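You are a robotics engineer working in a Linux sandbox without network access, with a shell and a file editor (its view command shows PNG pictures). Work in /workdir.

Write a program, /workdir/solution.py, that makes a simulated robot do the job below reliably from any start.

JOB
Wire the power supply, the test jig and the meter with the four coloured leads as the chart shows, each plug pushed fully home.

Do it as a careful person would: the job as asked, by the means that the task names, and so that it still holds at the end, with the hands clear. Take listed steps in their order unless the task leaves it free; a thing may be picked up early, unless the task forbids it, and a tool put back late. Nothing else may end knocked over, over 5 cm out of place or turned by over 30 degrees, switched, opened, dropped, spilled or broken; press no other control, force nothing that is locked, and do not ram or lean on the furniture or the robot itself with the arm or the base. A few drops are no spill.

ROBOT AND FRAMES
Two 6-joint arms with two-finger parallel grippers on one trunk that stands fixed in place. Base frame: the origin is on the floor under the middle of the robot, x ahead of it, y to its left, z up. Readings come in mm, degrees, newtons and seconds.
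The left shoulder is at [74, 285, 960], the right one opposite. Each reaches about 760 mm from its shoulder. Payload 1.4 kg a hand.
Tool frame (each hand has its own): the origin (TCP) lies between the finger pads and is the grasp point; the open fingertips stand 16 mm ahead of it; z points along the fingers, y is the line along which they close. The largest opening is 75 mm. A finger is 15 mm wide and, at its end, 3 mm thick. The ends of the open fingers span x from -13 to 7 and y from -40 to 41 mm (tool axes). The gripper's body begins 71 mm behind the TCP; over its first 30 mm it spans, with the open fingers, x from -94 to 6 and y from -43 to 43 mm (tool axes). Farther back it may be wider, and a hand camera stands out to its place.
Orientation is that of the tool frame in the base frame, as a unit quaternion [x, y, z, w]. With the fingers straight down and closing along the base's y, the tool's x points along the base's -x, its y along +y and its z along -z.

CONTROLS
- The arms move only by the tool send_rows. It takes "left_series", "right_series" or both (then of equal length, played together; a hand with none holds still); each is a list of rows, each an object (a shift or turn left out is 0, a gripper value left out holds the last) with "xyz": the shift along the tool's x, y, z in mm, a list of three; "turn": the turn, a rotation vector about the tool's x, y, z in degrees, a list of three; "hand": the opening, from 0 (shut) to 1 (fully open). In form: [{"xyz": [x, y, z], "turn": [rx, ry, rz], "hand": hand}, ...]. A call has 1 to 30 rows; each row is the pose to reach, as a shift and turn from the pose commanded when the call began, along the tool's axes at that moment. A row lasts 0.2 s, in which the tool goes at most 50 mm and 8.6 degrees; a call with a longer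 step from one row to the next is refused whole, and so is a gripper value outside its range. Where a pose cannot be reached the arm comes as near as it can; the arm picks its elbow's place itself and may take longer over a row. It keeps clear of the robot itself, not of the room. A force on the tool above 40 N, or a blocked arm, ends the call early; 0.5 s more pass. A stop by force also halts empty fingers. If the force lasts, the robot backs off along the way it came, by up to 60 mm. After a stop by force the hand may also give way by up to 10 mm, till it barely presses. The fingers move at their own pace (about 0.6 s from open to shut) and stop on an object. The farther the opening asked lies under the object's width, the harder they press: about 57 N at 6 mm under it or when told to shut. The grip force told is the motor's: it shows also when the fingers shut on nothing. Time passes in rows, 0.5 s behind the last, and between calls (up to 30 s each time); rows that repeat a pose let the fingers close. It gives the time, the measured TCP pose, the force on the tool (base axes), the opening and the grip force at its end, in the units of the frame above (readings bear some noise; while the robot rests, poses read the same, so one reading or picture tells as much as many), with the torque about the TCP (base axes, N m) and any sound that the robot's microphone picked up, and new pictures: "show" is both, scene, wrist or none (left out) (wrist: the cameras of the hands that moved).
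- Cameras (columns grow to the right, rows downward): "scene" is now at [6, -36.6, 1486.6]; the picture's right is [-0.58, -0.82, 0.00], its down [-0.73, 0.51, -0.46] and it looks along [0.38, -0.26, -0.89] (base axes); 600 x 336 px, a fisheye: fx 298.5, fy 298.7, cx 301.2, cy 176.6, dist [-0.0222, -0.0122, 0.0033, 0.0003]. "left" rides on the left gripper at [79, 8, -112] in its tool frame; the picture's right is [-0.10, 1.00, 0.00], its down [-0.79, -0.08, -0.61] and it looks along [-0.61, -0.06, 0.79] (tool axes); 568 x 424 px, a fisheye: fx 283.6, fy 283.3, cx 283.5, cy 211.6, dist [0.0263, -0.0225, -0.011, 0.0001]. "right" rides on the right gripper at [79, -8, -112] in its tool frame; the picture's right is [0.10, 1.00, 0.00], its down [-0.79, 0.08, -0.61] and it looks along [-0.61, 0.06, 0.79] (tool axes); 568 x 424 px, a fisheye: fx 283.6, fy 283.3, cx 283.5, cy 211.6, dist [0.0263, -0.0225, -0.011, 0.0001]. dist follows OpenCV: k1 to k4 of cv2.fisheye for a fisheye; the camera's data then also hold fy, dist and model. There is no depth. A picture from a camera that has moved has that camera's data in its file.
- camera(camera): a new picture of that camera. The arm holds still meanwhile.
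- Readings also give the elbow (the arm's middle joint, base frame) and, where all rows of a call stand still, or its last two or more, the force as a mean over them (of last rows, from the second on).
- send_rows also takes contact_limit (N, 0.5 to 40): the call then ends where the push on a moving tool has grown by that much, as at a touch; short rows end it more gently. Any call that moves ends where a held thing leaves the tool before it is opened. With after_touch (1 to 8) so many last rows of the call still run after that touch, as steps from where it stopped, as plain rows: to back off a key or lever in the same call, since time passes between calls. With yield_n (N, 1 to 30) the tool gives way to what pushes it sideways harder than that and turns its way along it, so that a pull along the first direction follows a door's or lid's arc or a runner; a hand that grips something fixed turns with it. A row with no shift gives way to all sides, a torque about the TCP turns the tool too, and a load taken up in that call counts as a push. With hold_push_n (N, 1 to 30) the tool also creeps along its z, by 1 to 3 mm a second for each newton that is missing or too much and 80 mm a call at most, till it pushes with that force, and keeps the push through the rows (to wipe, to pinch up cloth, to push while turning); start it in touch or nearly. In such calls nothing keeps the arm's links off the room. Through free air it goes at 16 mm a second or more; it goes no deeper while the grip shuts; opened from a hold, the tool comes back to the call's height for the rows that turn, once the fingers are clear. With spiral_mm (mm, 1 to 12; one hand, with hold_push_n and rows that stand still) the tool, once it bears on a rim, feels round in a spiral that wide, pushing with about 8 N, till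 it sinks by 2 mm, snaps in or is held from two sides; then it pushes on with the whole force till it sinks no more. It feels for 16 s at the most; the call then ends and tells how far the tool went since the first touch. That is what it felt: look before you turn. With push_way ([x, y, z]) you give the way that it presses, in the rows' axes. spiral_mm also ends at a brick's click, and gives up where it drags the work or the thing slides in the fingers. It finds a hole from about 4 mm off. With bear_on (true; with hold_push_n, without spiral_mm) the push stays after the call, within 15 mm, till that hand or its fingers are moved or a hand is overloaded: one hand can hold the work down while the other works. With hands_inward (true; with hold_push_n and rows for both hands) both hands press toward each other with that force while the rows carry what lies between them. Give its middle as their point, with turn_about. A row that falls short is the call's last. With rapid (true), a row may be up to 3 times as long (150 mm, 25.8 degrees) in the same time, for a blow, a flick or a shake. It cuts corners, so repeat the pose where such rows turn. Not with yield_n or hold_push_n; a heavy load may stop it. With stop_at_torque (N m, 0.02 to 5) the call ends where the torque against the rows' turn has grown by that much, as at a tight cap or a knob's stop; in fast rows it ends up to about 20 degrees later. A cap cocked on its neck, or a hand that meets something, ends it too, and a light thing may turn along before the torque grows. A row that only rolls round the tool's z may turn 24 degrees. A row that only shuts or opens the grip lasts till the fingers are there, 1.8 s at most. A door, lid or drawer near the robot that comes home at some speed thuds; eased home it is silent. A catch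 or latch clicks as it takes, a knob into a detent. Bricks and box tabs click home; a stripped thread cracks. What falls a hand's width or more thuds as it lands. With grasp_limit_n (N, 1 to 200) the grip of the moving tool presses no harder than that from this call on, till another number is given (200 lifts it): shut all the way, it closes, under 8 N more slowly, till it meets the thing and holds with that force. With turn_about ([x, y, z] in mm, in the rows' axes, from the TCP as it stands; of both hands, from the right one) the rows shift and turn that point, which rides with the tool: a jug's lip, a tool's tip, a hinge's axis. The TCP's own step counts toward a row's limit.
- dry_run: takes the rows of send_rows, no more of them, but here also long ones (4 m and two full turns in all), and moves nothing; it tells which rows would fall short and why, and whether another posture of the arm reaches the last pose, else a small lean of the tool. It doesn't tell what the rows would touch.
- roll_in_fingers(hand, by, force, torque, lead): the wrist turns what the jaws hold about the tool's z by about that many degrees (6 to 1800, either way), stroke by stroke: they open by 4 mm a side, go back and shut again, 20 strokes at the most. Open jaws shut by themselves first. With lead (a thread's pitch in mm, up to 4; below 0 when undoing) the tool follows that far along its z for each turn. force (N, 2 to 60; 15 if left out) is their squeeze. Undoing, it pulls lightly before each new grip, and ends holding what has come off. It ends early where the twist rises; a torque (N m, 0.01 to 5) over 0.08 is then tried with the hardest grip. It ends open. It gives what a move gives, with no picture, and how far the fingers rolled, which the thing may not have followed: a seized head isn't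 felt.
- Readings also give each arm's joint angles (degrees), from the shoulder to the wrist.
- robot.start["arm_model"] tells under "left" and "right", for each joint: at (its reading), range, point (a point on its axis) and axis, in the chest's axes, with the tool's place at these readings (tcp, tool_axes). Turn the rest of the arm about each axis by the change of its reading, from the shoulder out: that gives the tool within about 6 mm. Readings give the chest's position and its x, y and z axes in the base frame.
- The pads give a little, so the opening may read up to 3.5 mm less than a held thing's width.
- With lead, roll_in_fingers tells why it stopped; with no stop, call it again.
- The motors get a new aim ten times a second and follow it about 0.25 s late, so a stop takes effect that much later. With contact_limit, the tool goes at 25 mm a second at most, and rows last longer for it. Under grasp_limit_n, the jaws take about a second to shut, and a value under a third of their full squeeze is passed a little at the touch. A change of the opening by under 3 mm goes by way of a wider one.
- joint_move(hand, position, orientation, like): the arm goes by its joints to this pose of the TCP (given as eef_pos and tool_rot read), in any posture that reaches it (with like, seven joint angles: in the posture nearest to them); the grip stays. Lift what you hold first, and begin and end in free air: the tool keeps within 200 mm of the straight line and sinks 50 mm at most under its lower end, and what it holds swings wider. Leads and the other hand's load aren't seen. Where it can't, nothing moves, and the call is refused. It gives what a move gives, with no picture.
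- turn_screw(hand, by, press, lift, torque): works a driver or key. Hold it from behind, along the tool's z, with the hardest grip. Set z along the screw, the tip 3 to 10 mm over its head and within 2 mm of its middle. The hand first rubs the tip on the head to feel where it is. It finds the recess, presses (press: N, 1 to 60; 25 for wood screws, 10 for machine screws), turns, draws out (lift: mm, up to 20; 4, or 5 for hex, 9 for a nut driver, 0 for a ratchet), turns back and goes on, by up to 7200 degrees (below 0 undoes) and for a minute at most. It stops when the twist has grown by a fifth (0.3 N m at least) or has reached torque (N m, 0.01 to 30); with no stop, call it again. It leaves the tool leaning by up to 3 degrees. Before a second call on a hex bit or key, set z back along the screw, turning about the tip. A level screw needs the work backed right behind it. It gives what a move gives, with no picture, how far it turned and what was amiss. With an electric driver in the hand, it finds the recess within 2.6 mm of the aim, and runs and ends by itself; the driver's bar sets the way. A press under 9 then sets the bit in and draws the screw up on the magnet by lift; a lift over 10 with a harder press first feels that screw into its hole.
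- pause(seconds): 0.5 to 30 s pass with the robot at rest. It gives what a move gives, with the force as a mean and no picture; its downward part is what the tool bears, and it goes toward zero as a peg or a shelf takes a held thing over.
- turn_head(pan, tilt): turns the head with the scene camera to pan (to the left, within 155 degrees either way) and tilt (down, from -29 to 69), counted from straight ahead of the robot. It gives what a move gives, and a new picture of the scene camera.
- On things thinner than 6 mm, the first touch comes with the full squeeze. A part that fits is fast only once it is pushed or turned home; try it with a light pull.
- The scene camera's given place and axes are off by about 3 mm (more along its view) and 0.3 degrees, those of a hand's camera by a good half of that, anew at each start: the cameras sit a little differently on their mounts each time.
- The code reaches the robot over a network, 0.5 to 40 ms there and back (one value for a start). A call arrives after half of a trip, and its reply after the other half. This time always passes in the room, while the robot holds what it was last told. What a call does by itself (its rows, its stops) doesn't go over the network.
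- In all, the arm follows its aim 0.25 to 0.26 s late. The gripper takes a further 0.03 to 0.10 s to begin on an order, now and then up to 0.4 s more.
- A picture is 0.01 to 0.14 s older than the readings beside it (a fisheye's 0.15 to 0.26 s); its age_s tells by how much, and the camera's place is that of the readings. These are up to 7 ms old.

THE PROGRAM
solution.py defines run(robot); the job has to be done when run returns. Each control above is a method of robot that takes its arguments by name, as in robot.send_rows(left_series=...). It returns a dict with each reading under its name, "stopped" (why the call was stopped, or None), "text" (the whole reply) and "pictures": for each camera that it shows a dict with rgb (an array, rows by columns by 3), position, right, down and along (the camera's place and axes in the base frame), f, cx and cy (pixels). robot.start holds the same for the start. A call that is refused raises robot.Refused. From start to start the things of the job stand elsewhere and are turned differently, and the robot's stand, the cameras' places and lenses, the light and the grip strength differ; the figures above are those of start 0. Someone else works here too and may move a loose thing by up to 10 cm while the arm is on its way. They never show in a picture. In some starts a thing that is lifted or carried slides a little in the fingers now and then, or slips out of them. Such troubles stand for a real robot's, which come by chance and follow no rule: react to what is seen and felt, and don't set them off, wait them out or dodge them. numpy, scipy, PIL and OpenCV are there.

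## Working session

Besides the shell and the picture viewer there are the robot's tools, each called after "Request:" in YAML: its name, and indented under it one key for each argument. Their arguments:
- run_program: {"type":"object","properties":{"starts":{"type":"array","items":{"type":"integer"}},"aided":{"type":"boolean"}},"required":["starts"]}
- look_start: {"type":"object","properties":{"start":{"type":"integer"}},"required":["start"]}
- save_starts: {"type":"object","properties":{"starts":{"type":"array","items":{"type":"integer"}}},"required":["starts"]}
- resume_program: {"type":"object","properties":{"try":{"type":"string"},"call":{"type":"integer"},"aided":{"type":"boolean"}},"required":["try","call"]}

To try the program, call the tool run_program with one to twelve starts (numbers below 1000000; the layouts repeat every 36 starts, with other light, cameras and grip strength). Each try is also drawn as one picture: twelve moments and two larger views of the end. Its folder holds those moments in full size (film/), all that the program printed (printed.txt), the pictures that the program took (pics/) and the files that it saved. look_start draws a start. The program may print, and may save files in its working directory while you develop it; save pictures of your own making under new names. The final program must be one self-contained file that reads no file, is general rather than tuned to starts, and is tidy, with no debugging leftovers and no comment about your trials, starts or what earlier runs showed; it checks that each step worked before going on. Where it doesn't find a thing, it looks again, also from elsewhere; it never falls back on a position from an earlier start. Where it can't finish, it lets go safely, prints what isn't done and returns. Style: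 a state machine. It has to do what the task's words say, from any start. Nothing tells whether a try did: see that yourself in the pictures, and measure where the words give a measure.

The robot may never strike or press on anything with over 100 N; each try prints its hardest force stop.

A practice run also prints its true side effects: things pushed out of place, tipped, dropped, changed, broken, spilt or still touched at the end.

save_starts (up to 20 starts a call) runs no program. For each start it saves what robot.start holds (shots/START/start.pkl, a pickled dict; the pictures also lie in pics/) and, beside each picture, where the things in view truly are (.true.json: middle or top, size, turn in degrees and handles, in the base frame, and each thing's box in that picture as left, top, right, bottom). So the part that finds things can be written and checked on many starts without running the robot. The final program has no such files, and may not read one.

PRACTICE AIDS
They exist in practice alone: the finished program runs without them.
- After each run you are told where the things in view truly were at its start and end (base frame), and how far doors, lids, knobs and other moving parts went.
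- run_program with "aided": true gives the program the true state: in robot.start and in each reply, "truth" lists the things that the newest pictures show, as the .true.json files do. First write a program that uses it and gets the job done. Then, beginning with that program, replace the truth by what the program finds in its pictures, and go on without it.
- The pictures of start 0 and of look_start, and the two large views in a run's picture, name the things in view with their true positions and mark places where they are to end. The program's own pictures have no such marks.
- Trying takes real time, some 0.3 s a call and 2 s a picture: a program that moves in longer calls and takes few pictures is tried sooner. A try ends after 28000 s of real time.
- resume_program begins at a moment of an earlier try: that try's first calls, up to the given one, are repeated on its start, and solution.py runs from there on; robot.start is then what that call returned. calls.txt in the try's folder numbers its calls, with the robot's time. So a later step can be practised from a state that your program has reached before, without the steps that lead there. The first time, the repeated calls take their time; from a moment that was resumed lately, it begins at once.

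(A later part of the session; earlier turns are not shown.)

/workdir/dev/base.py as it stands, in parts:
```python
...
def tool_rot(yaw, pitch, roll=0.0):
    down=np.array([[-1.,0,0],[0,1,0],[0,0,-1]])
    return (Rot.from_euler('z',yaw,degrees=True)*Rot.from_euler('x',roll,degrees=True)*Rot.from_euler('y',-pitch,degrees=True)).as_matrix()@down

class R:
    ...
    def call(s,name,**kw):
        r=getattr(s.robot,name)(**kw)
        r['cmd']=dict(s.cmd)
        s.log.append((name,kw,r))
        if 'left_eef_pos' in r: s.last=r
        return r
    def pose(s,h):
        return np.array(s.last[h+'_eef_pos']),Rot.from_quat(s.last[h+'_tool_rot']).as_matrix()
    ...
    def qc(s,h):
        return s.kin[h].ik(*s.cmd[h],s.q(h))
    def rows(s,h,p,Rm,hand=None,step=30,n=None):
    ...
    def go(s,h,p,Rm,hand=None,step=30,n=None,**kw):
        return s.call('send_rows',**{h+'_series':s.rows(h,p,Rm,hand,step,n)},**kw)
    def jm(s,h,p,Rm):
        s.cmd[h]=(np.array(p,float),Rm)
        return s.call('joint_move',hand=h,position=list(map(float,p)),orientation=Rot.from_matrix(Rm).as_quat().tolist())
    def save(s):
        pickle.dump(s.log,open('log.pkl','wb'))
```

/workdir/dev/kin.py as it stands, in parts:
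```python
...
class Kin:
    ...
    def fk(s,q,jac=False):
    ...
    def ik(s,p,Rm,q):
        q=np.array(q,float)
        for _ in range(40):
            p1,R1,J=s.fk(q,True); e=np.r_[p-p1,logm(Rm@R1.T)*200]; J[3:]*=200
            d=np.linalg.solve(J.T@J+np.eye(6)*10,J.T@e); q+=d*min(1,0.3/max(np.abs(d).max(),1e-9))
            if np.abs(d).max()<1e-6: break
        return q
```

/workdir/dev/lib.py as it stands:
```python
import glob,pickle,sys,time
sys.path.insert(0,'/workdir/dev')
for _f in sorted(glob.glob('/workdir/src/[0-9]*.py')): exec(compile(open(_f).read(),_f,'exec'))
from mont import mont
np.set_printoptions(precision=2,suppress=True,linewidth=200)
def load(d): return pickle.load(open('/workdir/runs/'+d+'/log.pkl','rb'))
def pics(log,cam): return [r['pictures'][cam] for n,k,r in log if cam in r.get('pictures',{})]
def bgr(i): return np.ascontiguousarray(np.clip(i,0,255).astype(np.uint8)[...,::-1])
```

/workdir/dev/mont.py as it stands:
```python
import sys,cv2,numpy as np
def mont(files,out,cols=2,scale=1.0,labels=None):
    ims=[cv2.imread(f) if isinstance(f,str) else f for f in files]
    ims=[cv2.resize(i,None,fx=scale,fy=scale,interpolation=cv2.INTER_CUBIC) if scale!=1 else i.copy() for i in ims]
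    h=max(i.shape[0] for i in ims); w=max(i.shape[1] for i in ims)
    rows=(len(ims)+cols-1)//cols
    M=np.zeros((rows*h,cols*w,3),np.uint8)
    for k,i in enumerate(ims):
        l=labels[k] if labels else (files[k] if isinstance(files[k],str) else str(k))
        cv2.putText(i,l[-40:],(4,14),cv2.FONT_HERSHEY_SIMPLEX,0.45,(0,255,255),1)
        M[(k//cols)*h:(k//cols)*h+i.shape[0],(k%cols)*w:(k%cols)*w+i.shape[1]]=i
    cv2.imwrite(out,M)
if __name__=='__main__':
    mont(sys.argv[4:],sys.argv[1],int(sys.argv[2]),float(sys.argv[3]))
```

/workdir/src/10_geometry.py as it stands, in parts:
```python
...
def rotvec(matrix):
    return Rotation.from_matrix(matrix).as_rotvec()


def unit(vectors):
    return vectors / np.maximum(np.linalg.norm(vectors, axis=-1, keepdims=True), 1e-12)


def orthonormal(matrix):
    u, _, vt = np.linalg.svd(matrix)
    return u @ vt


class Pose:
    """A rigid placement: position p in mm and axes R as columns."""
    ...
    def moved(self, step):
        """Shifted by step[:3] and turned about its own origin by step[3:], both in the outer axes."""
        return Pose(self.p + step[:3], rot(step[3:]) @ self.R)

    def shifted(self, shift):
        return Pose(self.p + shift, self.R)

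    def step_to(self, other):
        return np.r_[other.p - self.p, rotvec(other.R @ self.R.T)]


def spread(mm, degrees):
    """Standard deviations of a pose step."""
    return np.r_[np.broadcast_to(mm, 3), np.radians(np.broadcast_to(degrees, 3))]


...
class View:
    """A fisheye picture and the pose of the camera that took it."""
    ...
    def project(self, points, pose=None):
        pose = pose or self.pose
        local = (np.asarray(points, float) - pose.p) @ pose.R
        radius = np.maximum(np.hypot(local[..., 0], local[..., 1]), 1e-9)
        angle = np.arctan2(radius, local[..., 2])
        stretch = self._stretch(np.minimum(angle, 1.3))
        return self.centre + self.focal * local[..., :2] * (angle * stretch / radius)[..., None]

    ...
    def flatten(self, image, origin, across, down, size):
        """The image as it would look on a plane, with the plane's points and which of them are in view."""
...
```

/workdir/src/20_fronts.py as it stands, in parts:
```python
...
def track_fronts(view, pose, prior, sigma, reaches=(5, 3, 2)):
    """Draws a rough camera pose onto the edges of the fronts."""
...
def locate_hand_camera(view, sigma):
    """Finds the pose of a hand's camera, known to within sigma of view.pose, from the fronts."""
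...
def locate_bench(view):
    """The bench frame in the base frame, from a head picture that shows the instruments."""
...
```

```bash
cd /workdir; cat > dev/an4.py <<'E'
exec(open('/workdir/dev/lib.py').read())
from kin import Kin,Rot
from scipy.optimize import least_squares
D=pickle.load(open('/workdir/v/fix.pkl','rb'))
for (d,h),v in D.items():
    K=Kin(load(d)[0][2],h); S=[]
    for r,told,B,p,Rm,I,sup in v:
        tp=Pose(r[h+'_eef_pos'],Rot.from_quat(r[h+'_tool_rot']).as_matrix())
        q=K.ik(tp.p,tp.R,np.radians(np.array(r[h+'_joint angles'])[Kin.IDX])); qc=K.ik(*r['cmd'][h],q)
        mount=tp.inv()@Pose(*told); true=Pose([540,0,740])@Pose(p,Rm)
        tt=true@mount.inv(); qt=K.ik(tt.p,tt.R,q)
        S.append((q,qc,qt,np.sqrt(np.diag(np.linalg.inv(I))),tp.step_to(tt),mount))
    print(d,h,'sigma',np.median([s[3] for s in S],0)*[1,1,1,57,57,57])
    E=np.array([s[4] for s in S])*[1,1,1,57.3,57.3,57.3]; print(' tcp err mean',E.mean(0),'sd',E.std(0))
    dq=np.degrees([s[2]-s[0] for s in S]); print(' dq mean',dq.mean(0),'sd',dq.std(0))
    Q=np.degrees([s[0] for s in S]); C=np.degrees([s[1]-s[0] for s in S])
    print(' corr with cmd-q',np.array([np.corrcoef(dq[:,j],C[:,j])[0,1] for j in range(6)]))
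    print(' mount',np.mean([s[5].p for s in S],0),np.mean([s[5].R for s in S],0).T.round(4).tolist())
    if h=='left' and d[-1]=='1':
        for i in range(30): print('  ',Q[i].round(0),C[i].round(1),dq[i])
E
python3 dev/an4.py
```

```text
007_start1 left sigma [0.48 0.29 0.96 0.02 0.21 0.04]
 tcp err mean [ 7.53 -4.71 -0.18  0.11 -1.84 -0.65] sd [3.94 6.92 2.42 0.65 0.63 1.62]
 dq mean [ 0.75  0.21  0.51 -2.75  0.9  -0.41] sd [1.5  0.93 1.12 1.08 1.14 2.27]
 corr with cmd-q [-0.63 -0.76 -0.65 -0.62 -0.88 -0.95]
 mount [  78.89    7.36 -111.98] [[-0.098, 0.9952, 0.0002], [-0.7874, -0.0774, -0.6116], [-0.6086, -0.0601, 0.7912]]
   [ -8.  13. 129.  10.  97.  14.] [-0.2  0.8  1.1 -1.7 -0.9 -1.1] [ 1.94 -0.32  0.51 -2.38  0.27 -0.69]
   [ 27.  22. 117.   6.  93.   4.] [-0.1  1.  -0.8 -0.6 -0.9 -1.5] [-0.48 -0.3   0.76 -2.02  1.29  0.21]
   [  4.  10. 133.  12.  91.   2.] [-0.8 -1.4  0.6  1.3 -1.3 -1.5] [ 1.04  0.36  0.28 -3.07  0.91 -0.15]
   [ 46.  19. 115.  20. 109.  29.] [ 0.1  1.2 -1.4  1.9  1.4  1.3] [-1.05 -0.27  1.44 -3.33 -0.2  -2.18]
   [  8.  23. 111.  20.  93.  -3.] [-0.1  1.4 -1.   1.  -1.3 -1.8] [ 2.46 -0.85  1.04 -2.4   1.35  1.66]
   [ 50.  41.  81.  42. 119.  57.] [ 0.   1.2 -1.2  2.6  1.5  2.2] [-1.   -0.82  2.09 -4.92 -0.26 -4.03]
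   [ 29.   2. 144.   3.  98.   7.] [-0.2 -0.9  0.3 -1.1 -1.3 -2.1] [ 1.42  0.94 -0.09 -2.15  2.73  1.95]
   [ 41.  27. 101.  25. 110.  34.] [ 0.   1.3 -1.1  3.   1.3  2.2] [-0.33 -1.38  3.1  -5.3  -0.52 -4.01]
   [  4.   2. 136.  19. 101.  18.] [-0.6 -1.2  1.3 -1.5 -1.5 -2. ] [ 2.84  0.68  0.11 -2.88  1.27  1.7 ]
   [ 57.  36.  88.  42. 125.  70.] [ 0.   1.6 -1.8  2.8  1.5  1.5] [-0.67 -0.92  2.44 -4.57  0.34 -2.69]
   [ 57.  41.  82.  41. 124.  65.] [ 0.3  1.1 -0.8 -1.2 -0.8 -1.3] [ 0.15  0.52  0.36 -2.67  1.13 -0.68]
   [ 20.   8. 128.  27. 108.  42.] [-0.2 -0.8  0.8 -1.2 -1.2 -1.7] [ 2.67  0.73  0.19 -3.08  1.77  1.49]
   [ 26.  23. 114.  11.  96.   3.] [ 0.4  1.2 -0.9 -1.5 -1.  -2. ] [ 0.1  -0.46  0.8  -1.05  1.85  2.12]
   [ -8.  16. 126.   5.  78. -15.] [-0.2 -1.1  0.1  1.  -1.5 -1.4] [ 2.59  0.16  0.02 -1.85  1.97  0.9 ]
   [ 44.  43.  75.  32. 100.  23.] [ 0.1  1.5 -1.4  2.7  1.   1.4] [-0.87 -0.22  0.89 -2.93 -0.02 -1.82]
   [40. 38. 92. 27. 97. 16.] [-0.3 -1.7  0.8 -1.8 -1.2 -1.9] [ 1.23  2.69 -2.33  0.16  1.69  1.27]
   [ 24.   2. 143.   7. 107.  29.] [-0.4 -0.8  0.7 -1.7  0.8  1.3] [ 1.82  2.39 -1.29 -3.2  -0.08 -1.64]
   [ 13.  16. 120.  10.  92.   7.] [-0.3  1.1 -1.1  2.  -1.5 -2.2] [ 1.62 -1.25  2.45 -3.06  3.08  2.81]
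   [35. 40. 88. 25. 97. 11.] [ 0.1  1.5 -1.4  2.   0.8  0.7] [-0.84 -0.4   0.74 -2.27 -0.07 -0.93]
   [ 45.  39.  91.  24. 110.  34.] [ 0.1 -0.9  0.9 -1.   1.8  2.3] [-0.99  0.91 -0.69 -1.81 -1.39 -4.82]
   [ -3.  11. 129.  11.  86.  -6.] [-0.1 -0.9  0.3  1.3 -1.7 -2.1] [ 3.19  0.39 -0.01 -2.45  2.3   2.54]
   [ 49.  25. 112.  20. 106.  34.] [ 0.2  1.1 -1.3  2.1  1.1  1.7] [-0.93 -0.26  1.43 -4.    0.21 -2.64]
   [  7.  19. 118.  15. 104.  17.] [-0.   0.4 -1.6 -0.5 -0.8 -1.2] [ 1.73  0.28  0.61 -1.58  0.42  0.03]
   [ 23.  23. 118.  15.  98.  20.] [ 0.2  1.5 -1.7 -0.3 -0.8  1.2] [-1.03 -0.12  0.14 -2.5   1.43 -1.53]
   [  5.  11. 135.   6.  98.  18.] [-0.3 -1.2  0.9 -1.8 -0.9 -1.4] [ 1.91  1.16 -0.28 -2.42  0.6  -0.19]
   [ 29.  36.  91.  34. 107.  42.] [ 0.3  1.7 -1.8  2.2  1.2  1.5] [-0.11  0.24  0.08 -3.74 -0.02 -1.82]
   [ 40.  23. 116.  29. 115.  52.] [ 0.6 -1.4  0.9 -1.4  1.5  1.9] [-0.87  1.55 -1.11 -3.23  0.11 -2.5 ]
   [ 12.  15. 126.  12.  96.   3.] [-0.3 -1.4  0.5 -1.3 -2.1 -3.1] [ 2.55  0.37  0.1  -2.04  2.85  4.08]
   [-19.  -0. 140.   9.  77. -20.] [-0.1 -0.6  1.   0.3 -2.  -1.9] [ 3.14  0.54  0.22 -2.55  2.63  2.29]
   [ 29.  12. 140.  -8. 105.  22.] [ 0.5  1.1 -0.9 -1.1  2.2  2.2] [-0.77 -0.16  1.31 -3.25 -0.62 -3.15]
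007_start1 right sigma [0.48 0.3  1.2  0.02 0.24 0.04]
 tcp err mean [ 4.13 -5.7  -4.22 -1.9   0.22  2.05] sd [ 5.25 11.12  2.75  0.69  1.    2.33]
 dq mean [-0.38  0.68  0.19 -0.65  0.43 -3.03] sd [1.83 1.25 1.79 1.76 1.45 3.32]
 corr with cmd-q [-0.63 -0.77 -0.67 -0.8  -0.92 -0.98]
 mount [  78.49   -7.77 -112.41] [[0.0978, 0.9952, 0.0001], [-0.7874, 0.0774, -0.6116], [-0.6086, 0.0597, 0.7912]]
007_start5 left sigma [0.47 0.29 0.92 0.03 0.21 0.04]
 tcp err mean [ 3.69  0.61 -1.11 -0.99 -0.13  0.59] sd [3.15 6.78 2.27 0.37 0.58 1.36]
 dq mean [-0.5   0.05  0.37 -1.01 -0.74  0.47] sd [1.07 0.81 1.2  1.02 0.86 1.79]
 corr with cmd-q [-0.73 -0.75 -0.6  -0.62 -0.84 -0.98]
 mount [  78.99    7.29 -111.96] [[-0.0966, 0.9953, -0.0003], [-0.7873, -0.0766, -0.6118], [-0.6089, -0.0589, 0.791]]
007_start5 right sigma [0.46 0.3  1.22 0.02 0.23 0.04]
 tcp err mean [-0.8   4.56  1.51  2.83 -2.44 -0.51] sd [4.62 7.29 2.73 0.64 1.12 1.9 ]
 dq mean [ 0.21 -2.32  4.05 -5.28 -0.89  1.28] sd [1.08 0.84 1.35 1.31 1.03 2.46]
 corr with cmd-q [-0.51 -0.5  -0.67 -0.76 -0.76 -0.97]
 mount [  78.5    -7.76 -112.38] [[0.0985, 0.9951, -0.0008], [-0.7873, 0.0775, -0.6117], [-0.6087, 0.0609, 0.7911]]
```

```bash
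cd /workdir; cat > dev/e4.py <<'E'
def run(robot):
    r=R(robot)
    rng=np.random.default_rng(1)
    try:
        r.call('send_rows',left_series=r.rows('left',[200,520,1000],tool_rot(45,0),n=25),right_series=r.rows('right',[200,-520,1000],tool_rot(-45,0),n=25))
        a=r.call('turn_head',pan=0,tilt=55)
        for h,s in (('left',1),('right',-1)):
            a=r.jm(h,[420,s*200,870],tool_rot(0,30))
            for i in range(30):
                p=[rng.uniform(330,470),s*rng.uniform(-80,380),rng.uniform(810,860)]
                M=tool_rot(rng.uniform(-25,25),rng.uniform(22,40),rng.uniform(-4,4))
                a=r.go(h,p,M)
                r.call('pause',seconds=1.0)
                a=r.call('camera',camera=h); a.update({k:v for k,v in r.last.items() if k not in a})
            if h=='left':
                r.go(h,[470,60,820],tool_rot(0,30))
                q0=r.qc(h)
                for j in range(6):
                    for d in [5,3,2,1,0,-1,-2,-3,-5,-3,-2,-1,0,1,2,3,0]:
                        q=q0.copy(); q[j]+=np.radians(d)
                        r.go(h,*r.kin[h].fk(q),n=2)
                        r.call('pause',seconds=0.5)
                        a=r.call('camera',camera=h); a.update({k:v for k,v in r.last.items() if k not in a})
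                        a['tag']=(j,d)
            r.go(h,[400,s*300,900],tool_rot(0,30))
            r.go(h,[200,s*520,1000],tool_rot(s*45,0))
    finally:
        r.save()
E
cat dev/kin.py dev/base.py dev/e4.py > solution.py
```

```text
(no output)
```

Request:
run_program:
  starts: [1]
  aided: true

```text
start 1: the program ran to its end; ended at 434 s after 495 calls; force stops 0; side effects: none; picture: runs/008_start1/film.png
truly, at the start (base frame, mm): black test lead middle [351.0, 235.0, 743.0]; black plug middle [482.0, 265.0, 746.0], turned -111.0 degrees; black plug middle [428.0, 125.0, 746.0], turned -111.0 degrees; red test lead middle [284.0, -26.0, 744.0]; red plug middle [384.0, 62.0, 746.0], turned -84.0 degrees; red plug middle [406.0, -85.0, 746.0], turned -82.0 degrees; blue test lead middle [309.0, -54.0, 743.0]; blue plug middle [440.0, -17.0, 746.0], turned -107.0 degrees; blue plug middle [390.0, -159.0, 746.0], turned -108.0 degrees; yellow test lead middle [310.0, -240.0, 743.0]; yellow plug middle [444.0, -234.0, 746.0], turned -121.0 degrees; yellow plug middle [366.0, -362.0, 746.0], turned -121.0 degrees
truly, at the end (base frame, mm): black test lead middle [351.0, 235.0, 743.0]; black plug middle [482.0, 265.0, 746.0], turned -111.0 degrees; black plug middle [428.0, 125.0, 746.0], turned -111.0 degrees; red test lead middle [284.0, -26.0, 744.0]; red plug middle [384.0, 62.0, 746.0], turned -84.0 degrees; red plug middle [406.0, -85.0, 746.0], turned -82.0 degrees; blue test lead middle [309.0, -54.0, 743.0]; blue plug middle [440.0, -17.0, 746.0], turned -107.0 degrees; blue plug middle [390.0, -159.0, 746.0], turned -108.0 degrees; yellow test lead middle [310.0, -240.0, 743.0]; yellow plug middle [444.0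, -234.0, 746.0], turned -121.0 degrees; yellow plug middle [366.0, -362.0, 746.0], turned -121.0 degrees; spool of grey wire middle [545.0, -545.0, 763.0], turned -90.0 degrees; spool of purple wire middle [545.0, -460.0, 763.0], turned -90.0 degrees; carton of cable ties middle [545.0, 545.0, 760.0], turned -93.0 degrees; carton of crimps middle [545.0, 460.0, 760.0], turned -91.0 degrees
```

```bash
cd /workdir; cat > dev/an3.py <<'E'
exec(open('/workdir/dev/lib.py').read())
from kin import Kin,Rot
D={}
for d in sys.argv[1:]:
    L=load(d); B=locate_bench(View(pics(L,'scene')[1]))
    for n,k,r in L:
        if n!='camera': continue
        h=k['camera']; v=View(r['pictures'][h]); v.pose=B.inv()@v.told
        f=locate_hand_camera(v,spread(10,3.5))
        if f is None: print(d,h,'none',v.pose.p); continue
        K=Kin(L[0][2],h)
        tp=Pose(r[h+'_eef_pos'],Rot.from_quat(r[h+'_tool_rot']).as_matrix())
        q=K.ik(tp.p,tp.R,np.radians(np.array(r[h+'_joint angles'])[Kin.IDX])); qc=K.ik(*r['cmd'][h],q)
        mount=tp.inv()@v.told; true=Pose([540,0,740])@f.pose
        tt=true@mount.inv(); qt=K.ik(tt.p,tt.R,q)
        D.setdefault((d,h),[]).append(dict(tag=r.get('tag'),q=q,qc=qc,qt=qt,I=f.information,err=tp.step_to(tt),F=r[h+'_ft_force'],T=r[h+'_ft_torque'],cam=(true.p,true.R)))
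pickle.dump(D,open('/workdir/v/fix.pkl','wb'))
for k,v in D.items():
    S=[s for s in v if s['tag'] is None]
    E=np.array([s['err'] for s in S])*[1,1,1,57.3,57.3,57.3]; print(k,' tcp err mean',E.mean(0),'sd',E.std(0))
    dq=np.degrees([s['qt']-s['q'] for s in S]); print(' dq mean',dq.mean(0),'sd',dq.std(0))
    C=np.degrees([s['qc']-s['q'] for s in S])
    print(' |cmd-q|',np.abs(C).mean(0),' corr',np.array([np.corrcoef(dq[:,j],C[:,j])[0,1] for j in range(6)]))
    for s in v:
        if s['tag']:
            j,d=s['tag']
            if d==5: print('\nJ',j,end=': ')
            print('%d:%.2f/%.2f'%(d,np.degrees(s['qc']-s['q'])[j],np.degrees(s['qt']-s['q'])[j]),end=' ')
    print()
E
python3 dev/an3.py 008_start1
```

```text
('008_start1', 'left')  tcp err mean [ 6.75 -4.12 -0.1   0.12 -1.93 -0.85] sd [0.8  2.11 1.24 0.52 0.34 0.16]
 dq mean [ 0.48  0.45  0.11 -2.52  0.65 -0.78] sd [0.25 0.27 0.59 0.79 0.27 0.24]
 |cmd-q| [0.2  1.12 0.99 0.92 0.71 0.9 ]  corr [-0.52  0.22  0.36  0.44  0.03 -0.71]

J 0: 5:0.36/0.42 3:-0.13/0.54 2:-0.29/0.54 1:-0.35/0.53 0:-0.34/0.55 -1:-0.40/0.54 -2:-0.30/0.50 -3:-0.26/0.52 -5:-0.29/0.50 -3:0.24/0.17 -2:0.27/0.22 -1:0.29/0.19 0:0.32/0.21 1:0.42/0.22 2:0.40/0.23 3:0.51/0.22 0:-0.11/0.50 
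J 1: 5:1.09/0.43 3:-0.81/0.59 2:-1.78/0.61 1:-1.69/0.60 0:-1.64/0.59 -1:-1.80/0.65 -2:-1.80/0.64 -3:-1.87/0.64 -5:-1.97/0.68 -3:-0.02/0.63 -2:0.97/0.60 -1:1.25/0.54 0:1.15/0.58 1:1.40/0.52 2:1.13/0.52 3:1.22/0.43 0:-1.59/0.58 
J 2: 5:0.19/0.03 3:-1.29/0.14 2:-1.09/0.06 1:-1.31/-0.02 0:-1.05/-0.13 -1:-1.21/-0.05 -2:-1.09/-0.23 -3:-0.92/-0.42 -5:-1.34/-0.54 -3:0.75/-0.58 -2:0.57/-0.48 -1:0.58/-0.50 0:0.43/-0.23 1:0.68/-0.24 2:0.61/-0.19 3:0.58/-0.15 0:-0.98/-0.10 
J 3: 5:0.73/-2.43 3:-1.19/-2.28 2:-1.36/-2.23 1:-0.90/-2.26 0:-0.92/-2.16 -1:-0.26/-2.21 -2:-0.61/-2.10 -3:-1.23/-2.21 -5:-0.44/-1.95 -3:1.41/-2.06 -2:1.56/-2.14 -1:1.61/-2.16 0:1.38/-2.28 1:1.85/-2.31 2:1.15/-2.26 3:0.57/-2.32 0:-0.75/-2.19 
J 4: 5:0.65/0.50 3:-0.60/0.64 2:-0.56/0.63 1:-0.60/0.62 0:-0.28/0.69 -1:-0.62/0.67 -2:-0.56/0.67 -3:-0.72/0.67 -5:-0.61/0.69 -3:0.83/0.50 -2:1.14/0.49 -1:0.86/0.51 0:0.80/0.50 1:0.85/0.52 2:0.64/0.51 3:0.71/0.49 0:-0.75/0.65 
J 5: 5:0.98/-1.05 3:-0.79/-0.87 2:-0.89/-0.87 1:-0.88/-0.85 0:-0.66/-0.86 -1:-0.69/-0.82 -2:-0.80/-0.84 -3:-0.88/-0.81 -5:-0.73/-0.80 -3:0.75/-0.95 -2:1.17/-0.99 -1:0.90/-0.98 0:0.96/-0.97 1:0.83/-1.00 2:1.07/-1.02 3:0.76/-1.05 0:-0.97/-0.84 
('008_start1', 'right')  tcp err mean [ 3.07 -4.35 -4.07 -1.82  0.27  2.06] sd [1.41 2.68 1.33 0.53 0.6  0.17]
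 dq mean [-0.31  1.12 -0.6   0.07  0.3  -2.86] sd [0.37 0.23 0.73 0.88 0.23 0.46]
 |cmd-q| [0.16 1.16 0.88 0.8  0.69 0.61]  corr [-0.59 -0.13  0.18  0.17  0.34 -0.5 ]
```

```bash
cd /workdir; cat > dev/an4.py <<'E'
exec(open('/workdir/dev/lib.py').read())
from kin import Kin,Rot
from scipy.optimize import least_squares
D=pickle.load(open('/workdir/v/fix.pkl','rb'))
for (d,h),v in D.items():
    K=Kin(load(d)[0][2],h); S=[s for s in v if s['tag'] is None]
    T=[Pose(*K.fk(s['qt'])) for s in S]
    def model(x,s):
        q=s['q']+x[:6]/57.3
        p,M,J=K.fk(s['q'],True); q[1:4]+=x[18:21]/57.3*J[2,1:4]/300
        q+=x[21:27]/57.3*np.sign(s['qc']-s['q'])
        q+=x[27:33]/57.3*np.sin(s['q']-S[0]['q'])
        t=Pose(*K.fk(q))@Pose(x[12:15],rot(x[15:18]/57.3))
        c=np.array([450,0,780.]); return Pose(c+x[6:9],rot(x[9:12]/57.3))@Pose(-c)@t
    for name,sg in (('offs+base',[3]*6+[8]*3+[.5]*3+[1e-3]*21),('+tool',[3]*6+[8]*3+[.5]*3+[8]*3+[3]*3+[1e-3]*15),('+sag',[3]*6+[8]*3+[.5]*3+[8]*3+[3]*3+[1]*3+[1e-3]*12),('+play',[3]*6+[8]*3+[.5]*3+[8]*3+[3]*3+[1]*3+[.2]*6+[1e-3]*6),('+scale',[3]*6+[8]*3+[.5]*3+[8]*3+[3]*3+[1]*3+[.2]*6+[1]*6)):
        f=lambda x:np.array([model(x,s).step_to(t)*[1,1,1,57.3,57.3,57.3] for s,t in zip(S,T)])
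        x=least_squares(lambda x:np.r_[(f(x)/[.5,.5,.7,.1,.3,.1]).ravel(),x/sg],np.zeros(33)).x
        print(h,name,'res sd',f(x).std(0))
    print(x[:6],x[6:12],x[12:18],x[18:21],x[21:27],x[27:])
E
python3 dev/an4.py
```

```text
left offs+base res sd [0.66 0.93 0.54 0.08 0.39 0.13]
left +tool res sd [0.48 0.63 0.5  0.06 0.35 0.13]
left +sag res sd [0.49 0.61 0.45 0.05 0.31 0.13]
left +play res sd [0.4  0.43 0.46 0.03 0.32 0.09]
left +scale res sd [0.41 0.41 0.41 0.03 0.33 0.08]
[ 0.23 -0.27  0.21 -1.16  0.61 -0.39] [-1.52 -0.86 -3.93  0.1  -0.68  0.05] [-2.77 -1.88  1.5   0.47  0.2   0.59] [-0.05  0.57 -0.57] [-0.08 -0.03 -0.03 -0.05 -0.05 -0.05] [-0.26  0.6   0.14  0.13 -0.27 -0.08]
right offs+base res sd [0.54 1.14 0.8  0.06 0.35 0.13]
right +tool res sd [0.46 0.61 0.66 0.06 0.35 0.13]
right +sag res sd [0.48 0.56 0.62 0.05 0.34 0.13]
right +play res sd [0.44 0.47 0.56 0.04 0.35 0.11]
right +scale res sd [0.43 0.47 0.52 0.04 0.36 0.11]
[-0.29 -0.73  0.58  1.32 -0.27 -1.28] [12.01  2.31 -3.76 -0.07 -0.96  0.18] [ 1.45 -1.2  -4.36  0.15 -0.17 -1.15] [-0.53  0.3  -0.09] [-0.04 -0.06 -0.01 -0.02 -0.03 -0.02] [-0.16  0.12  0.05 -0.21 -0.29 -0.14]
```

```bash
cd /workdir; cat > dev/an5.py <<'E'
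exec(open('/workdir/dev/lib.py').read())
from kin import Kin,Rot
D=pickle.load(open('/workdir/v/fix.pkl','rb'))
for (d,h),v in D.items():
    K=Kin(load(d)[0][2],h); T=[];C=[]
    for s in v:
        J=K.fk(s['q'],True)[2]; J[:3]/=1000
        T.append(J.T@np.r_[s['F'],s['T']]); C.append(np.r_[s['qc']-s['q'],1])
    T=np.array(T);C=np.array(C); A=np.linalg.lstsq(C,T,rcond=None)[0]
    print(h); print(A.T); print('res',(T-C@A).std(0))
E
python3 dev/an5.py
```

```text
left
[[ -18.84   -8.58   13.66    0.82   -3.68    1.77   -0.01]
 [ -38.66  -19.56  -62.88   -1.19    0.3     5.55   -0.04]
 [ -77.65   36.46 -104.33   -6.98   -4.33   13.77   -0.17]
 [ -51.08   36.73  -59.3    -7.47   -1.4     8.97   -0.08]
 [  11.45    5.3    -3.23   -0.53   -5.85    1.87   -0.01]
 [   4.97   -4.46    4.67    1.18   -0.05   -7.34    0.  ]]
res [0.3  0.37 0.67 0.42 0.11 0.08]
right
[[ -39.38  -19.84  -22.14  -15.95  -50.49   49.71   -0.25]
 [  19.71    7.57  -20.58    0.87   28.78  -43.54    0.26]
 [  46.13   70.59  -40.04    6.27   72.42 -100.02    0.45]
 [  43.1    60.16  -10.04    3.83   43.15  -64.33    0.4 ]
 [  14.63    6.8     7.24    7.78   10.87  -13.94    0.07]
 [  -3.84   -8.18   -6.07   -4.14  -12.38    7.3    -0.09]]
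res [0.29 0.39 0.69 0.43 0.11 0.08]
```

```bash
cd /workdir; cat > dev/an5.py <<'E'
exec(open('/workdir/dev/lib.py').read())
from kin import Kin,Rot
from scipy.optimize import least_squares
D=pickle.load(open('/workdir/v/fix.pkl','rb'))
for (d,h),v in D.items():
    K=Kin(load(d)[0][2],h); Js=[]
    for s in v:
        J=K.fk(s['q'],True)[2]; J[:3]/=1000; Js.append(J)
    W=np.array([np.r_[s['F'],s['T']] for s in v]); C=np.array([s['qc']-s['q'] for s in v])
    def pred(x,mode):
        out=[]
        for J,c in zip(Js,C):
            tau=-x[:6]*c+x[8:14]*0.1
            if mode==0:
                F=np.linalg.solve(J[:3]@J[:3].T+np.eye(3)*x[6]**2,J[:3]@tau); T=np.linalg.solve(J[3:]@J[3:].T+np.eye(3)*x[7]**2,J[3:]@(tau-J[:3].T@F)); out.append(np.r_[F,T])
            else: out.append(np.linalg.solve(J@J.T+np.diag([x[6]**2]*3+[x[7]**2]*3),J@tau))
        return np.array(out)
    for mode in (0,1):
        r=least_squares(lambda x:((pred(x,mode)-W)/[1,1,1,.1,.1,.1]).ravel(),np.r_[80,80,80,10,10,10,.03,.3,np.zeros(6)])
        print(h,mode,r.x,(pred(r.x,mode)-W).std(0),W.std(0))
E
python3 dev/an5.py
```

```text
left 0 [ 66.05  64.15 190.79   5.77  41.06 108.26  -0.14   3.73   0.86   2.82 -10.14   2.18   1.61   3.01] [2.14 1.85 1.29 0.05 0.07 0.03] [4.09 3.2  1.75 0.06 0.07 0.08]
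left 1 [ 61.81  64.13 178.26   7.61  45.84  66.04  -0.13   2.92   0.56   2.35  -8.17   1.43   0.56   1.52] [2.11 1.84 1.27 0.05 0.07 0.03] [4.09 3.2  1.75 0.06 0.07 0.08]
right 0 [  0.16  41.24 225.26  -8.19 -74.34  27.87  -0.18  47.07 -26.75  16.11 -31.17  38.8  -74.63 -84.62] [2.   1.97 1.18 0.08 0.07 0.1 ] [5.29 4.69 1.44 0.07 0.07 0.1 ]
right 1 [  0.17  41.28 225.29  -8.09 -74.07  29.25  -0.18  45.64 -26.72  16.16 -31.22  38.91 -74.64 -84.56] [2.   1.97 1.18 0.08 0.07 0.1 ] [5.29 4.69 1.44 0.07 0.07 0.1 ]
```

```bash
cd /workdir; cat > src/40_arm.py <<'E'
# --------------------------------------------------------------------------- the arms

JOINTS = [0, 1, 3, 4, 5, 6]    # the readings list a third joint that never turns
FULL_OPENING = 75.0
ROW_MM, ROW_ANGLE, MAX_ROWS = 45.0, math.radians(8.0), 30


def tool_axes(heading, lean):
    """Tool axes with the fingers leaning forward from straight down toward a heading, both in radians."""
    return rot(heading * EZ) @ rot(-lean * EY) @ np.diag([-1.0, 1.0, -1.0])


class Chain:
    """The kinematics of one arm as its motors read it, in the base frame."""

    def __init__(self, start, side):
        model = start["arm_model"][side]
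        chest = Pose(start["chest position"], orthonormal(np.array(start["chest axes"], float).T))
        self.home = np.radians(model["at"])[JOINTS]
        self.limits = np.radians(model["range"])[JOINTS]
        self.points = chest(model["point"])[JOINTS]
        self.axes = unit(np.array(model["axis"], float)[JOINTS] @ chest.R.T)
        self.tool = chest @ Pose(model["tcp"], orthonormal(np.array(model["tool_axes"], float).T))

    def forward(self, joints):
        """The tool's pose and its Jacobian."""
        link, axes, points = Pose(), [], []
        for axis, point, angle in zip(self.axes, self.points, joints - self.home):
            axes.append(link.R @ axis)
            points.append(link(point))
            turn = rot(axis * angle)
            link = link @ Pose(point - turn @ point, turn)
        tool = link @ self.tool
        return tool, np.vstack([np.cross(axes, tool.p - np.array(points)).T, np.array(axes).T])

    def inverse(self, goal, joints):
        weight = np.repeat([1.0, 200.0], 3)
        for _ in range(30):
            tool, jacobian = self.forward(joints)
            jacobian = jacobian * weight[:, None]
            step = np.linalg.solve(jacobian.T @ jacobian + 4 * np.eye(6), jacobian.T @ (weight * tool.step_to(goal)))
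            largest = np.abs(step).max()
            joints = joints + step * min(1.0, 0.3 / max(largest, 1e-9))
            if largest < 1e-5:
                break
        return joints


class Friction:
    """Follows, joint by joint, how far the command must lead the joint for it to move either way."""

    RIPPLE = np.radians([0.1, 0.25, 0.25, 0.45, 0.15, 0.15])

    def __init__(self):
        self.bias = np.zeros(6)
        self.band = np.radians([0.33, 1.5, 0.85, 1.0, 0.7, 0.87])
        self.covariance = np.array([np.diag([ripple, 0.25 * band]) ** 2
                                    for ripple, band in zip(self.RIPPLE, self.band)])

    def lead(self, way):
        return self.bias + way * self.band

    def learn(self, way, travel, lag):
        """Takes in a free move that ended with each joint going this way and lagging so far."""
        for j in np.flatnonzero(way):
            self.covariance[j, 0, 0] += self.RIPPLE[j] ** 2 * min(abs(travel[j]) / 0.03 + 0.05, 1.0)
            row = np.array([1.0, way[j]])
            surprise = lag[j] - self.bias[j] - way[j] * self.band[j]
            if abs(travel[j]) < math.radians(0.05):
                surprise = way[j] * (max(way[j] * surprise, 0.0) + math.radians(0.08))
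            gain = self.covariance[j] @ row / (row @ self.covariance[j] @ row + math.radians(0.06) ** 2)
            self.bias[j] += gain[0] * surprise
            self.band[j] = max(self.band[j] + gain[1] * surprise, math.radians(0.1))
            self.covariance[j] -= np.outer(gain, row @ self.covariance[j])


class Arm:
    """One arm, steered in the bench frame by a model that every hand picture of the fronts corrects.

    The model's errors are: joint zeros, joint play, the arm's mount and the tool's mount.
    """

    DOUBT = np.r_[np.radians([2.0] * 6), np.radians([0.15] + [0.06] * 5), spread(8.0, 0.5), spread(4.0, 1.5)]
    SCATTER = spread(0.5, (0.1, 0.15, 0.1))

    def __init__(self, link, side):
        self.link, self.side = link, side
        self.sign = 1.0 if side == "left" else -1.0
        self.chain = Chain(link.reply, side)
        self.friction = Friction()
        self.bench = Pose()
        self.errors = np.zeros(24)
        self.covariance = np.diag(self.DOUBT ** 2)
        self.slack = np.zeros(6)
        self.joints = self._read_joints()
        self.command = self.reading
        self.mount = self.reading.inv() @ View(link.reply["pictures"][side]).told

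    # ---- readings

    def told(self, name):
        return self.link.reply[f"{self.side}_{name}"]

    @property
    def reading(self):
        return Pose(self.told("eef_pos"), Rotation.from_quat(self.told("tool_rot")).as_matrix())

    def _read_joints(self):
        return self.chain.inverse(self.reading, np.radians(self.told("joint angles"))[JOINTS])

    def refresh(self):
        joints = self._read_joints()
        play = np.maximum(self.errors[6:12], math.radians(0.05))
        self.slack = np.clip(self.slack + (joints - self.joints) / play, -1, 1)
        self.joints = joints

    # ---- the corrected model

    def true_pose(self, joints, slack=0.0, errors=None):
        errors = self.errors if errors is None else errors
        tool, _ = self.chain.forward(joints + errors[:6] - slack * errors[6:12])
        return Pose().moved(errors[12:18]) @ self.bench.inv() @ tool @ Pose().moved(errors[18:])

    @property
    def pose(self):
        return self.true_pose(self.joints, self.slack)

    def joints_for(self, pose, near=None):
        errors = self.errors
        tool = self.bench @ Pose().moved(errors[12:18]).inv() @ pose @ Pose().moved(errors[18:]).inv()
        return self.chain.inverse(tool, (self.joints if near is None else near) + errors[:6]) - errors[:6]

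    def look(self):
        """A hand picture with the camera's pose as found from the fronts, or else as the model has it."""
        view = View(self.link.call("camera", camera=self.side)["pictures"][self.side])
        view.pose = self.pose @ self.mount
        probe = 1e-3 * self.DOUBT
        jacobian = np.stack([view.pose.step_to(self.true_pose(self.joints, self.slack, self.errors + d) @ self.mount)
                             for d in np.diag(probe)], axis=1) / probe
        doubt = jacobian @ self.covariance @ jacobian.T + np.diag(self.SCATTER ** 2)
        sigma = np.sqrt(np.diag(doubt))
        fix = None
        if sigma[:3].max() < 2.0:
            fix = track_fronts(view, view.pose, view.pose, 2 * sigma)
        if fix is None or fix.ring_points < 40 or not fix.sound:
            fix = locate_hand_camera(view, sigma + spread(2.0, 0.5))
        view.located = fix is not None
        if view.located:
            noise = np.linalg.inv(fix.information + np.diag(spread(30.0, 10.0) ** -2.0))
            surprise = view.pose.step_to(fix.pose)
            weighted = np.linalg.solve(doubt + noise, surprise)
            gain = self.covariance @ jacobian.T
            self.errors = self.errors + gain @ weighted
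            self.covariance = (self.covariance - gain @ np.linalg.solve(doubt + noise, gain.T)
                               + np.diag((0.01 * self.DOUBT) ** 2))
            view.pose = view.pose.moved(doubt @ weighted)
        return view

    # ---- moving

    def send(self, commands, opening=None, **options):
        """Plays commanded poses, given in the base frame. Tells whether they ran to their end."""
        steps = []
        for goal in commands:
            last = steps[-1] if steps else self.command
            step = last.step_to(goal)
            count = math.ceil(max(np.linalg.norm(step[:3]) / ROW_MM, np.linalg.norm(step[3:]) / ROW_ANGLE, 1e-6))
            steps += [last.moved(step * k / count) for k in range(1, count + 1)]
        for first in range(0, len(steps), MAX_ROWS):
            rows = []
            for goal in steps[first:first + MAX_ROWS]:
                local = self.command.inv() @ goal
                rows.append({"xyz": local.p.tolist(), "turn": np.degrees(rotvec(local.R)).tolist()})
                if opening is not None:
                    rows[-1]["hand"] = float(np.clip(opening / FULL_OPENING, 0, 1))
            reply = self.link.call("send_rows", **{f"{self.side}_series": rows}, **options)
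            self.command = goal
            if reply["stopped"]:
                self.command = self.reading
                return False
        return True

    def follow(self, path, opening=None, rest=2, free=True, **options):
        """Takes the joints along a path, with the command leading each by its friction."""
        way, turned, last, commands = np.zeros(6), self.joints.copy(), self.joints, []
        for joints in path:
            step = joints - last
            new_way = np.where(np.abs(step) > math.radians(0.02), np.sign(step), way)
            turned = np.where(new_way != way, last, turned)
            way, last = new_way, joints
            commands.append(self.chain.forward(joints + self.friction.lead(way))[0])
        done = self.send(commands + commands[-1:] * rest, opening, **options)
        if done and free and rest:
            lag = self.chain.inverse(self.command, self.joints) - self.joints
            self.friction.learn(way, self.joints - turned, lag)
        return done

    def go(self, *poses, speed=150.0, **options):
        """Moves the tool along straight lines through poses in the bench frame, at speed mm a second."""
        path, last = [], self.pose
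        for goal in poses:
            step = last.step_to(goal)
            count = max(1, math.ceil(max(np.linalg.norm(step[:3]), 280 * np.linalg.norm(step[3:])) / (0.2 * speed)))
            for k in range(1, count + 1):
                path.append(self.joints_for(last.moved(step * k / count), path[-1] if path else None))
            last = goal
        before = path[-2] if len(path) > 1 else self.joints - self.slack * self.errors[6:12]
        path[-1] = path[-1] + np.sign(path[-1] - before) * self.errors[6:12]
        return self.follow(path, **options)

    def settle(self, goal, tolerance=1.0, tries=6):
        """Corrects the tool's pose until the readings put it within tolerance mm of the goal."""
        for _ in range(tries):
            if np.linalg.norm(self.pose.p - goal.p) < tolerance:
                break
            self.go(goal, speed=50.0)

    def grip(self, opening, rows=4, **options):
        self.send([self.command] * rows, opening, **options)


class Link:
    """The way to the robot; it keeps the newest readings."""

    def __init__(self, robot):
        self.robot, self.reply = robot, robot.start
        self.arms = [Arm(self, side) for side in ("left", "right")]

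    def call(self, name, **arguments):
        reply = getattr(self.robot, name)(**arguments)
        if "left_eef_pos" in reply:
            self.reply = reply
            for arm in self.arms:
                arm.refresh()
        return reply


E
cat > dev/hook.py <<'E'
import pickle
LOG=[]
_call=Link.call
def _logged(self,name,**kw):
    r=_call(self,name,**kw)
    d=dict(r)
    d['state']={a.side:dict(q=a.joints.copy(),pose=(a.pose.p,a.pose.R),errors=a.errors.copy(),band=a.friction.band.copy(),bias=a.friction.bias.copy(),bench=(a.bench.p,a.bench.R),mount=(a.mount.p,a.mount.R)) for a in self.arms}
    if not LOG: LOG.append(('start',{},self.robot.start))
    LOG.append((name,kw,d)); return r
Link.call=_logged
_look=Arm.look
def _look2(self,*a,**k):
    v=_look(self,*a,**k); LOG[-1][2]['view']=(v.pose.p,v.pose.R,v.located); return v
Arm.look=_look2
def note(**k): LOG[-1][2].setdefault('note',{}).update(k)
def savelog(): pickle.dump(LOG,open('log.pkl','wb'))
np.set_printoptions(precision=2,suppress=True,linewidth=200)
def begin(robot):
    link=Link(robot)
    for a in link.arms: a.go(Pose([200,a.sign*520,1000],tool_axes(a.sign*0.8,0)),speed=200)
    v=View(link.call('turn_head',pan=0,tilt=55)['pictures']['scene']); B=locate_bench(v)
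    for a in link.arms: a.bench=B
    return link,B
E
cat > dev/e5.py <<'E'
def run(robot):
    try:
        link,B=begin(robot); L,Rr=link.arms; rad=math.radians
        for a in (L,Rr):
            for p,hd in (((-150,a.sign*200,130),0),((-110,a.sign*130,90),0.2*a.sign),((-120,a.sign*190,80),-0.2*a.sign)):
                g=Pose(p,tool_axes(hd,rad(30))); a.go(g); e0=g.step_to(a.pose); pre=a.pose@a.mount; v=a.look()
                print(a.side,'track',e0[:3],np.degrees(e0[3:]),'fix',v.located,pre.step_to(v.pose)*[1,1,1,57,57,57])
        Rr.go(Pose((-130,-130,70),tool_axes(rad(65),rad(40))))
        # the black plug at [428,125], heading -21
        c=np.array([428-540,125,6.5]); hd=rad(-21); ax=rot(hd*EZ)@EX; M=tool_axes(hd,rad(30))
        body=c-ax*9
        def tcp(tip): return Pose(tip-M@[0,0,14],M)
        L.go(tcp(body+[0,0,60]-ax*20),opening=36); L.look()
        for z in (25,5):
            g=tcp(body+[0,0,z]); L.go(g,speed=60); L.settle(g); print('at',g.step_to(L.pose)); L.look(); Rr.look()
        for z in (2,0,-2,-4):
            g=tcp(body+[0,0,z]); L.go(g,speed=30,free=False); print(z,'at',g.step_to(L.pose),L.told('ft_force'))
        L.look(); Rr.look()
        L.grip(0,rows=6); print(L.told('opening'),L.told('gripper_force')); L.look(); Rr.look()
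        L.go(L.pose.shifted([0,0,40]),speed=60); L.look(); Rr.look()
        M=tool_axes(0,rad(30))
        for x in (-70,-50,-42):
            g=tcp(np.array([x,100,43])); L.go(g,speed=60); L.settle(g); print('at',g.step_to(L.pose)); L.look(); Rr.look()
        for a in link.arms: print(np.degrees(a.friction.band),np.degrees(a.friction.bias),np.degrees(a.errors[:12]))
    finally:
        savelog()
E
cat > dev/mk.sh <<'E'
#!/bin/bash
cd /workdir; cat src/[0-9]*.py dev/hook.py "$@" > solution.py; python3 -m py_compile solution.py
E
chmod +x dev/mk.sh; dev/mk.sh dev/e5.py
```

```text
(no output)
```

Request:
run_program:
  starts: [1]
  aided: true

```text
start 1: the program ran to its end; ended at 65 s after 58 calls; force stops 0; side effects: ft black b is still touched; ft black b does not stay where it was left; picture: runs/009_start1/film.png
truly, at the start (base frame, mm): black test lead middle [351.0, 235.0, 743.0]; black plug middle [482.0, 265.0, 746.0], turned -111.0 degrees; black plug middle [428.0, 125.0, 746.0], turned -111.0 degrees; red test lead middle [284.0, -26.0, 744.0]; red plug middle [384.0, 62.0, 746.0], turned -84.0 degrees; red plug middle [406.0, -85.0, 746.0], turned -82.0 degrees; blue test lead middle [309.0, -54.0, 743.0]; blue plug middle [440.0, -17.0, 746.0], turned -107.0 degrees; blue plug middle [390.0, -159.0, 746.0], turned -108.0 degrees; yellow test lead middle [310.0, -240.0, 743.0]; yellow plug middle [444.0, -234.0, 746.0], turned -121.0 degrees; yellow plug middle [366.0, -362.0, 746.0], turned -121.0 degrees
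truly, at the end (base frame, mm): black test lead middle [387.0, 184.0, 753.0]; black plug middle [483.0, 264.0, 746.0], turned -97.0 degrees; black plug middle [508.0, 101.0, 787.0], turned -90.0 degrees; red test lead middle [284.0, -26.0, 744.0]; red plug middle [384.0, 62.0, 746.0], turned -84.0 degrees; red plug middle [406.0, -85.0, 746.0], turned -82.0 degrees; blue test lead middle [309.0, -54.0, 743.0]; blue plug middle [440.0, -17.0, 746.0], turned -107.0 degrees; blue plug middle [390.0, -159.0, 746.0], turned -108.0 degrees; yellow test lead middle [310.0, -240.0, 743.0]; yellow plug middle [444.0, -234.0, 746.0], turned -121.0 degrees; yellow plug middle [366.0, -362.0, 746.0], turned -121.0 degrees; carton of crimps middle [545.0, 460.0, 760.0], turned -91.0 degrees; carton of ferrules middle [630.0, 460.0, 770.0], turned -87.0 degrees; spool of green wire middle [630.0, -460.0, 763.0], turned -90.0 degrees; carton of cable ties middle [545.0, 545.0, 760.0], turned -93.0 degrees
left track [ 2.18 -2.77 -1.63] [ 0.38 -0.11 -1.03] fix True [ 2.45 -0.   -0.96 -0.02 -1.5  -0.63]
left track [1.57 0.42 0.43] [-0.32 -0.44  0.28] fix True [ 1.13  1.19 -1.36 -0.14 -0.36 -0.33]
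left track [ 0.52 -2.21  3.61] [-0.32 -0.13  0.42] fix True [-0.21 -1.94 -0.21  0.14 -0.4   0.11]
right track [0.6  1.73 1.03] [ 0.14 -0.25  0.33] fix True [ 1.22 -4.8   0.81 -1.53  0.93  2.18]
right track [-0.77  0.81 -0.01] [ 0.45 -0.09 -0.09] fix True [ 1.33 -0.7  -0.19 -0.37 -0.24  0.31]
right track [ 1.25 -0.88 -1.48] [-0.25 -0.07 -0.36] fix True [ 0.19  0.84 -0.65 -0.2  -0.38 -0.45]
at [ 0.15  0.51  0.15  0.    0.   -0.  ]
at [ 0.07  0.5  -0.   -0.    0.    0.  ]
2 at [ 1.07 -0.93  0.18 -0.   -0.   -0.  ] [-6.1, 2.4, 3.5]
0 at [ 0.01 -0.33  0.27 -0.    0.   -0.  ] [1.3, -0.2, 2.6]
-2 at [-1.06  0.57  0.11  0.    0.01  0.  ] [-1.0, -1.2, 3.6]
-4 at [-0.64 -0.34  0.23 -0.    0.   -0.  ] [1.1, -0.8, 3.3]
12.0 51.2
at [ 0.4  -0.18  0.45  0.    0.   -0.  ]
at [ 0.34 -0.13  0.1  -0.   -0.    0.  ]
at [ 0.1  -0.37 -0.15 -0.   -0.    0.  ]
[0.22 1.25 0.94 1.02 0.59 0.9 ] [-0.06  0.11 -0.14 -0.22 -0.14  0.04] [-0.3   0.76 -0.73 -1.79  0.54 -0.95  0.16  0.03 -0.    0.    0.1   0.11]
[0.25 1.18 0.83 0.91 0.81 0.7 ] [-0.09 -0.28  0.   -0.28 -0.14  0.03] [-0.3  -0.08  0.15  1.15  0.16 -1.83  0.03  0.02  0.    0.04  0.04  0.09]
```

```bash
cd /workdir; cat >> dev/lib.py <<'E'
def views(L,side=None):
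    out=[]
    for i,(n,k,r) in enumerate(L):
        if 'view' in r and (side is None or k['camera']==side):
            v=View(r['pictures'][k['camera']],Pose(*r['view'][:2])); v.located=r['view'][2]; v.state=r['state']; v.side=k['camera']; v.i=i; v.note=r.get('note',{}); v.truth=r.get('truth')
            v.mount=Pose(*r['state'][v.side]['mount']); v.tool=v.pose@v.mount.inv(); out.append(v)
    return out
def crop(v,c,w,h,z,marks=(),lines=(),flip=True):
    x0,y0=int(round(c[0]-w/2)),int(round(c[1]-h/2))
    A=np.array([[z,0,-x0*z+z/2-.5],[0,z,-y0*z+z/2-.5]],float)
    im=bgr(cv2.warpAffine(v.rgb,A,(int(w*z),int(h*z)),flags=cv2.INTER_CUBIC))
    T=lambda p:tuple(int(round(a*8)) for a in A@[p[0],p[1],1])
    for pts,col in marks:
        for p in np.reshape(pts,(-1,2)): cv2.circle(im,T(p),14,col,-1,cv2.LINE_AA,3)
    for pts,col in lines:
        for a,b in zip(pts[:-1],pts[1:]): cv2.line(im,T(a),T(b),col,1,cv2.LINE_AA,3)
    return im[::-1,::-1].copy() if flip else im
E
python3 - <<'E'
exec(open('/workdir/dev/lib.py').read())
L=load('009_start1'); vl=views(L,'left')[3:]; vr=views(L,'right')[3:]
print(len(vl),len(vr),[v.located for v in vl+vr])
ims=[]
for i in (0,3,4,6,8):
    v=vl[i]; ims.append(crop(v,v.project(v.tool([0,0,10])),130,130,3,[(v.project(v.tool([[0,0,0],[0,0,16]])),(0,255,0))]))
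for i in (0,2,3,5,7):
    v=vr[i]; t=Pose(*v.state['left']['pose'])
    ims.append(crop(v,v.project(t([-10,0,-20])),130,130,3,[(v.project(t([[0,0,0],[0,0,16],[-94,-43,-71],[6,-43,-71]])),(0,255,0))]))
mont(ims,'v/a.png',5)
v=vl[0]
f=v.flatten(v.rgb,(-60,175,13),-0.15*EY,-0.15*EX,(700,700))[0]
mont([crop(vl[8],(284,212),568,424,1.6),crop(vr[7],(284,212),568,424,1.6)],'v/b.png',2)
E
```

```text
9 8 [True, True, True, True, True, True, True, True, True, True, True, True, True, True, True, True, True]
```

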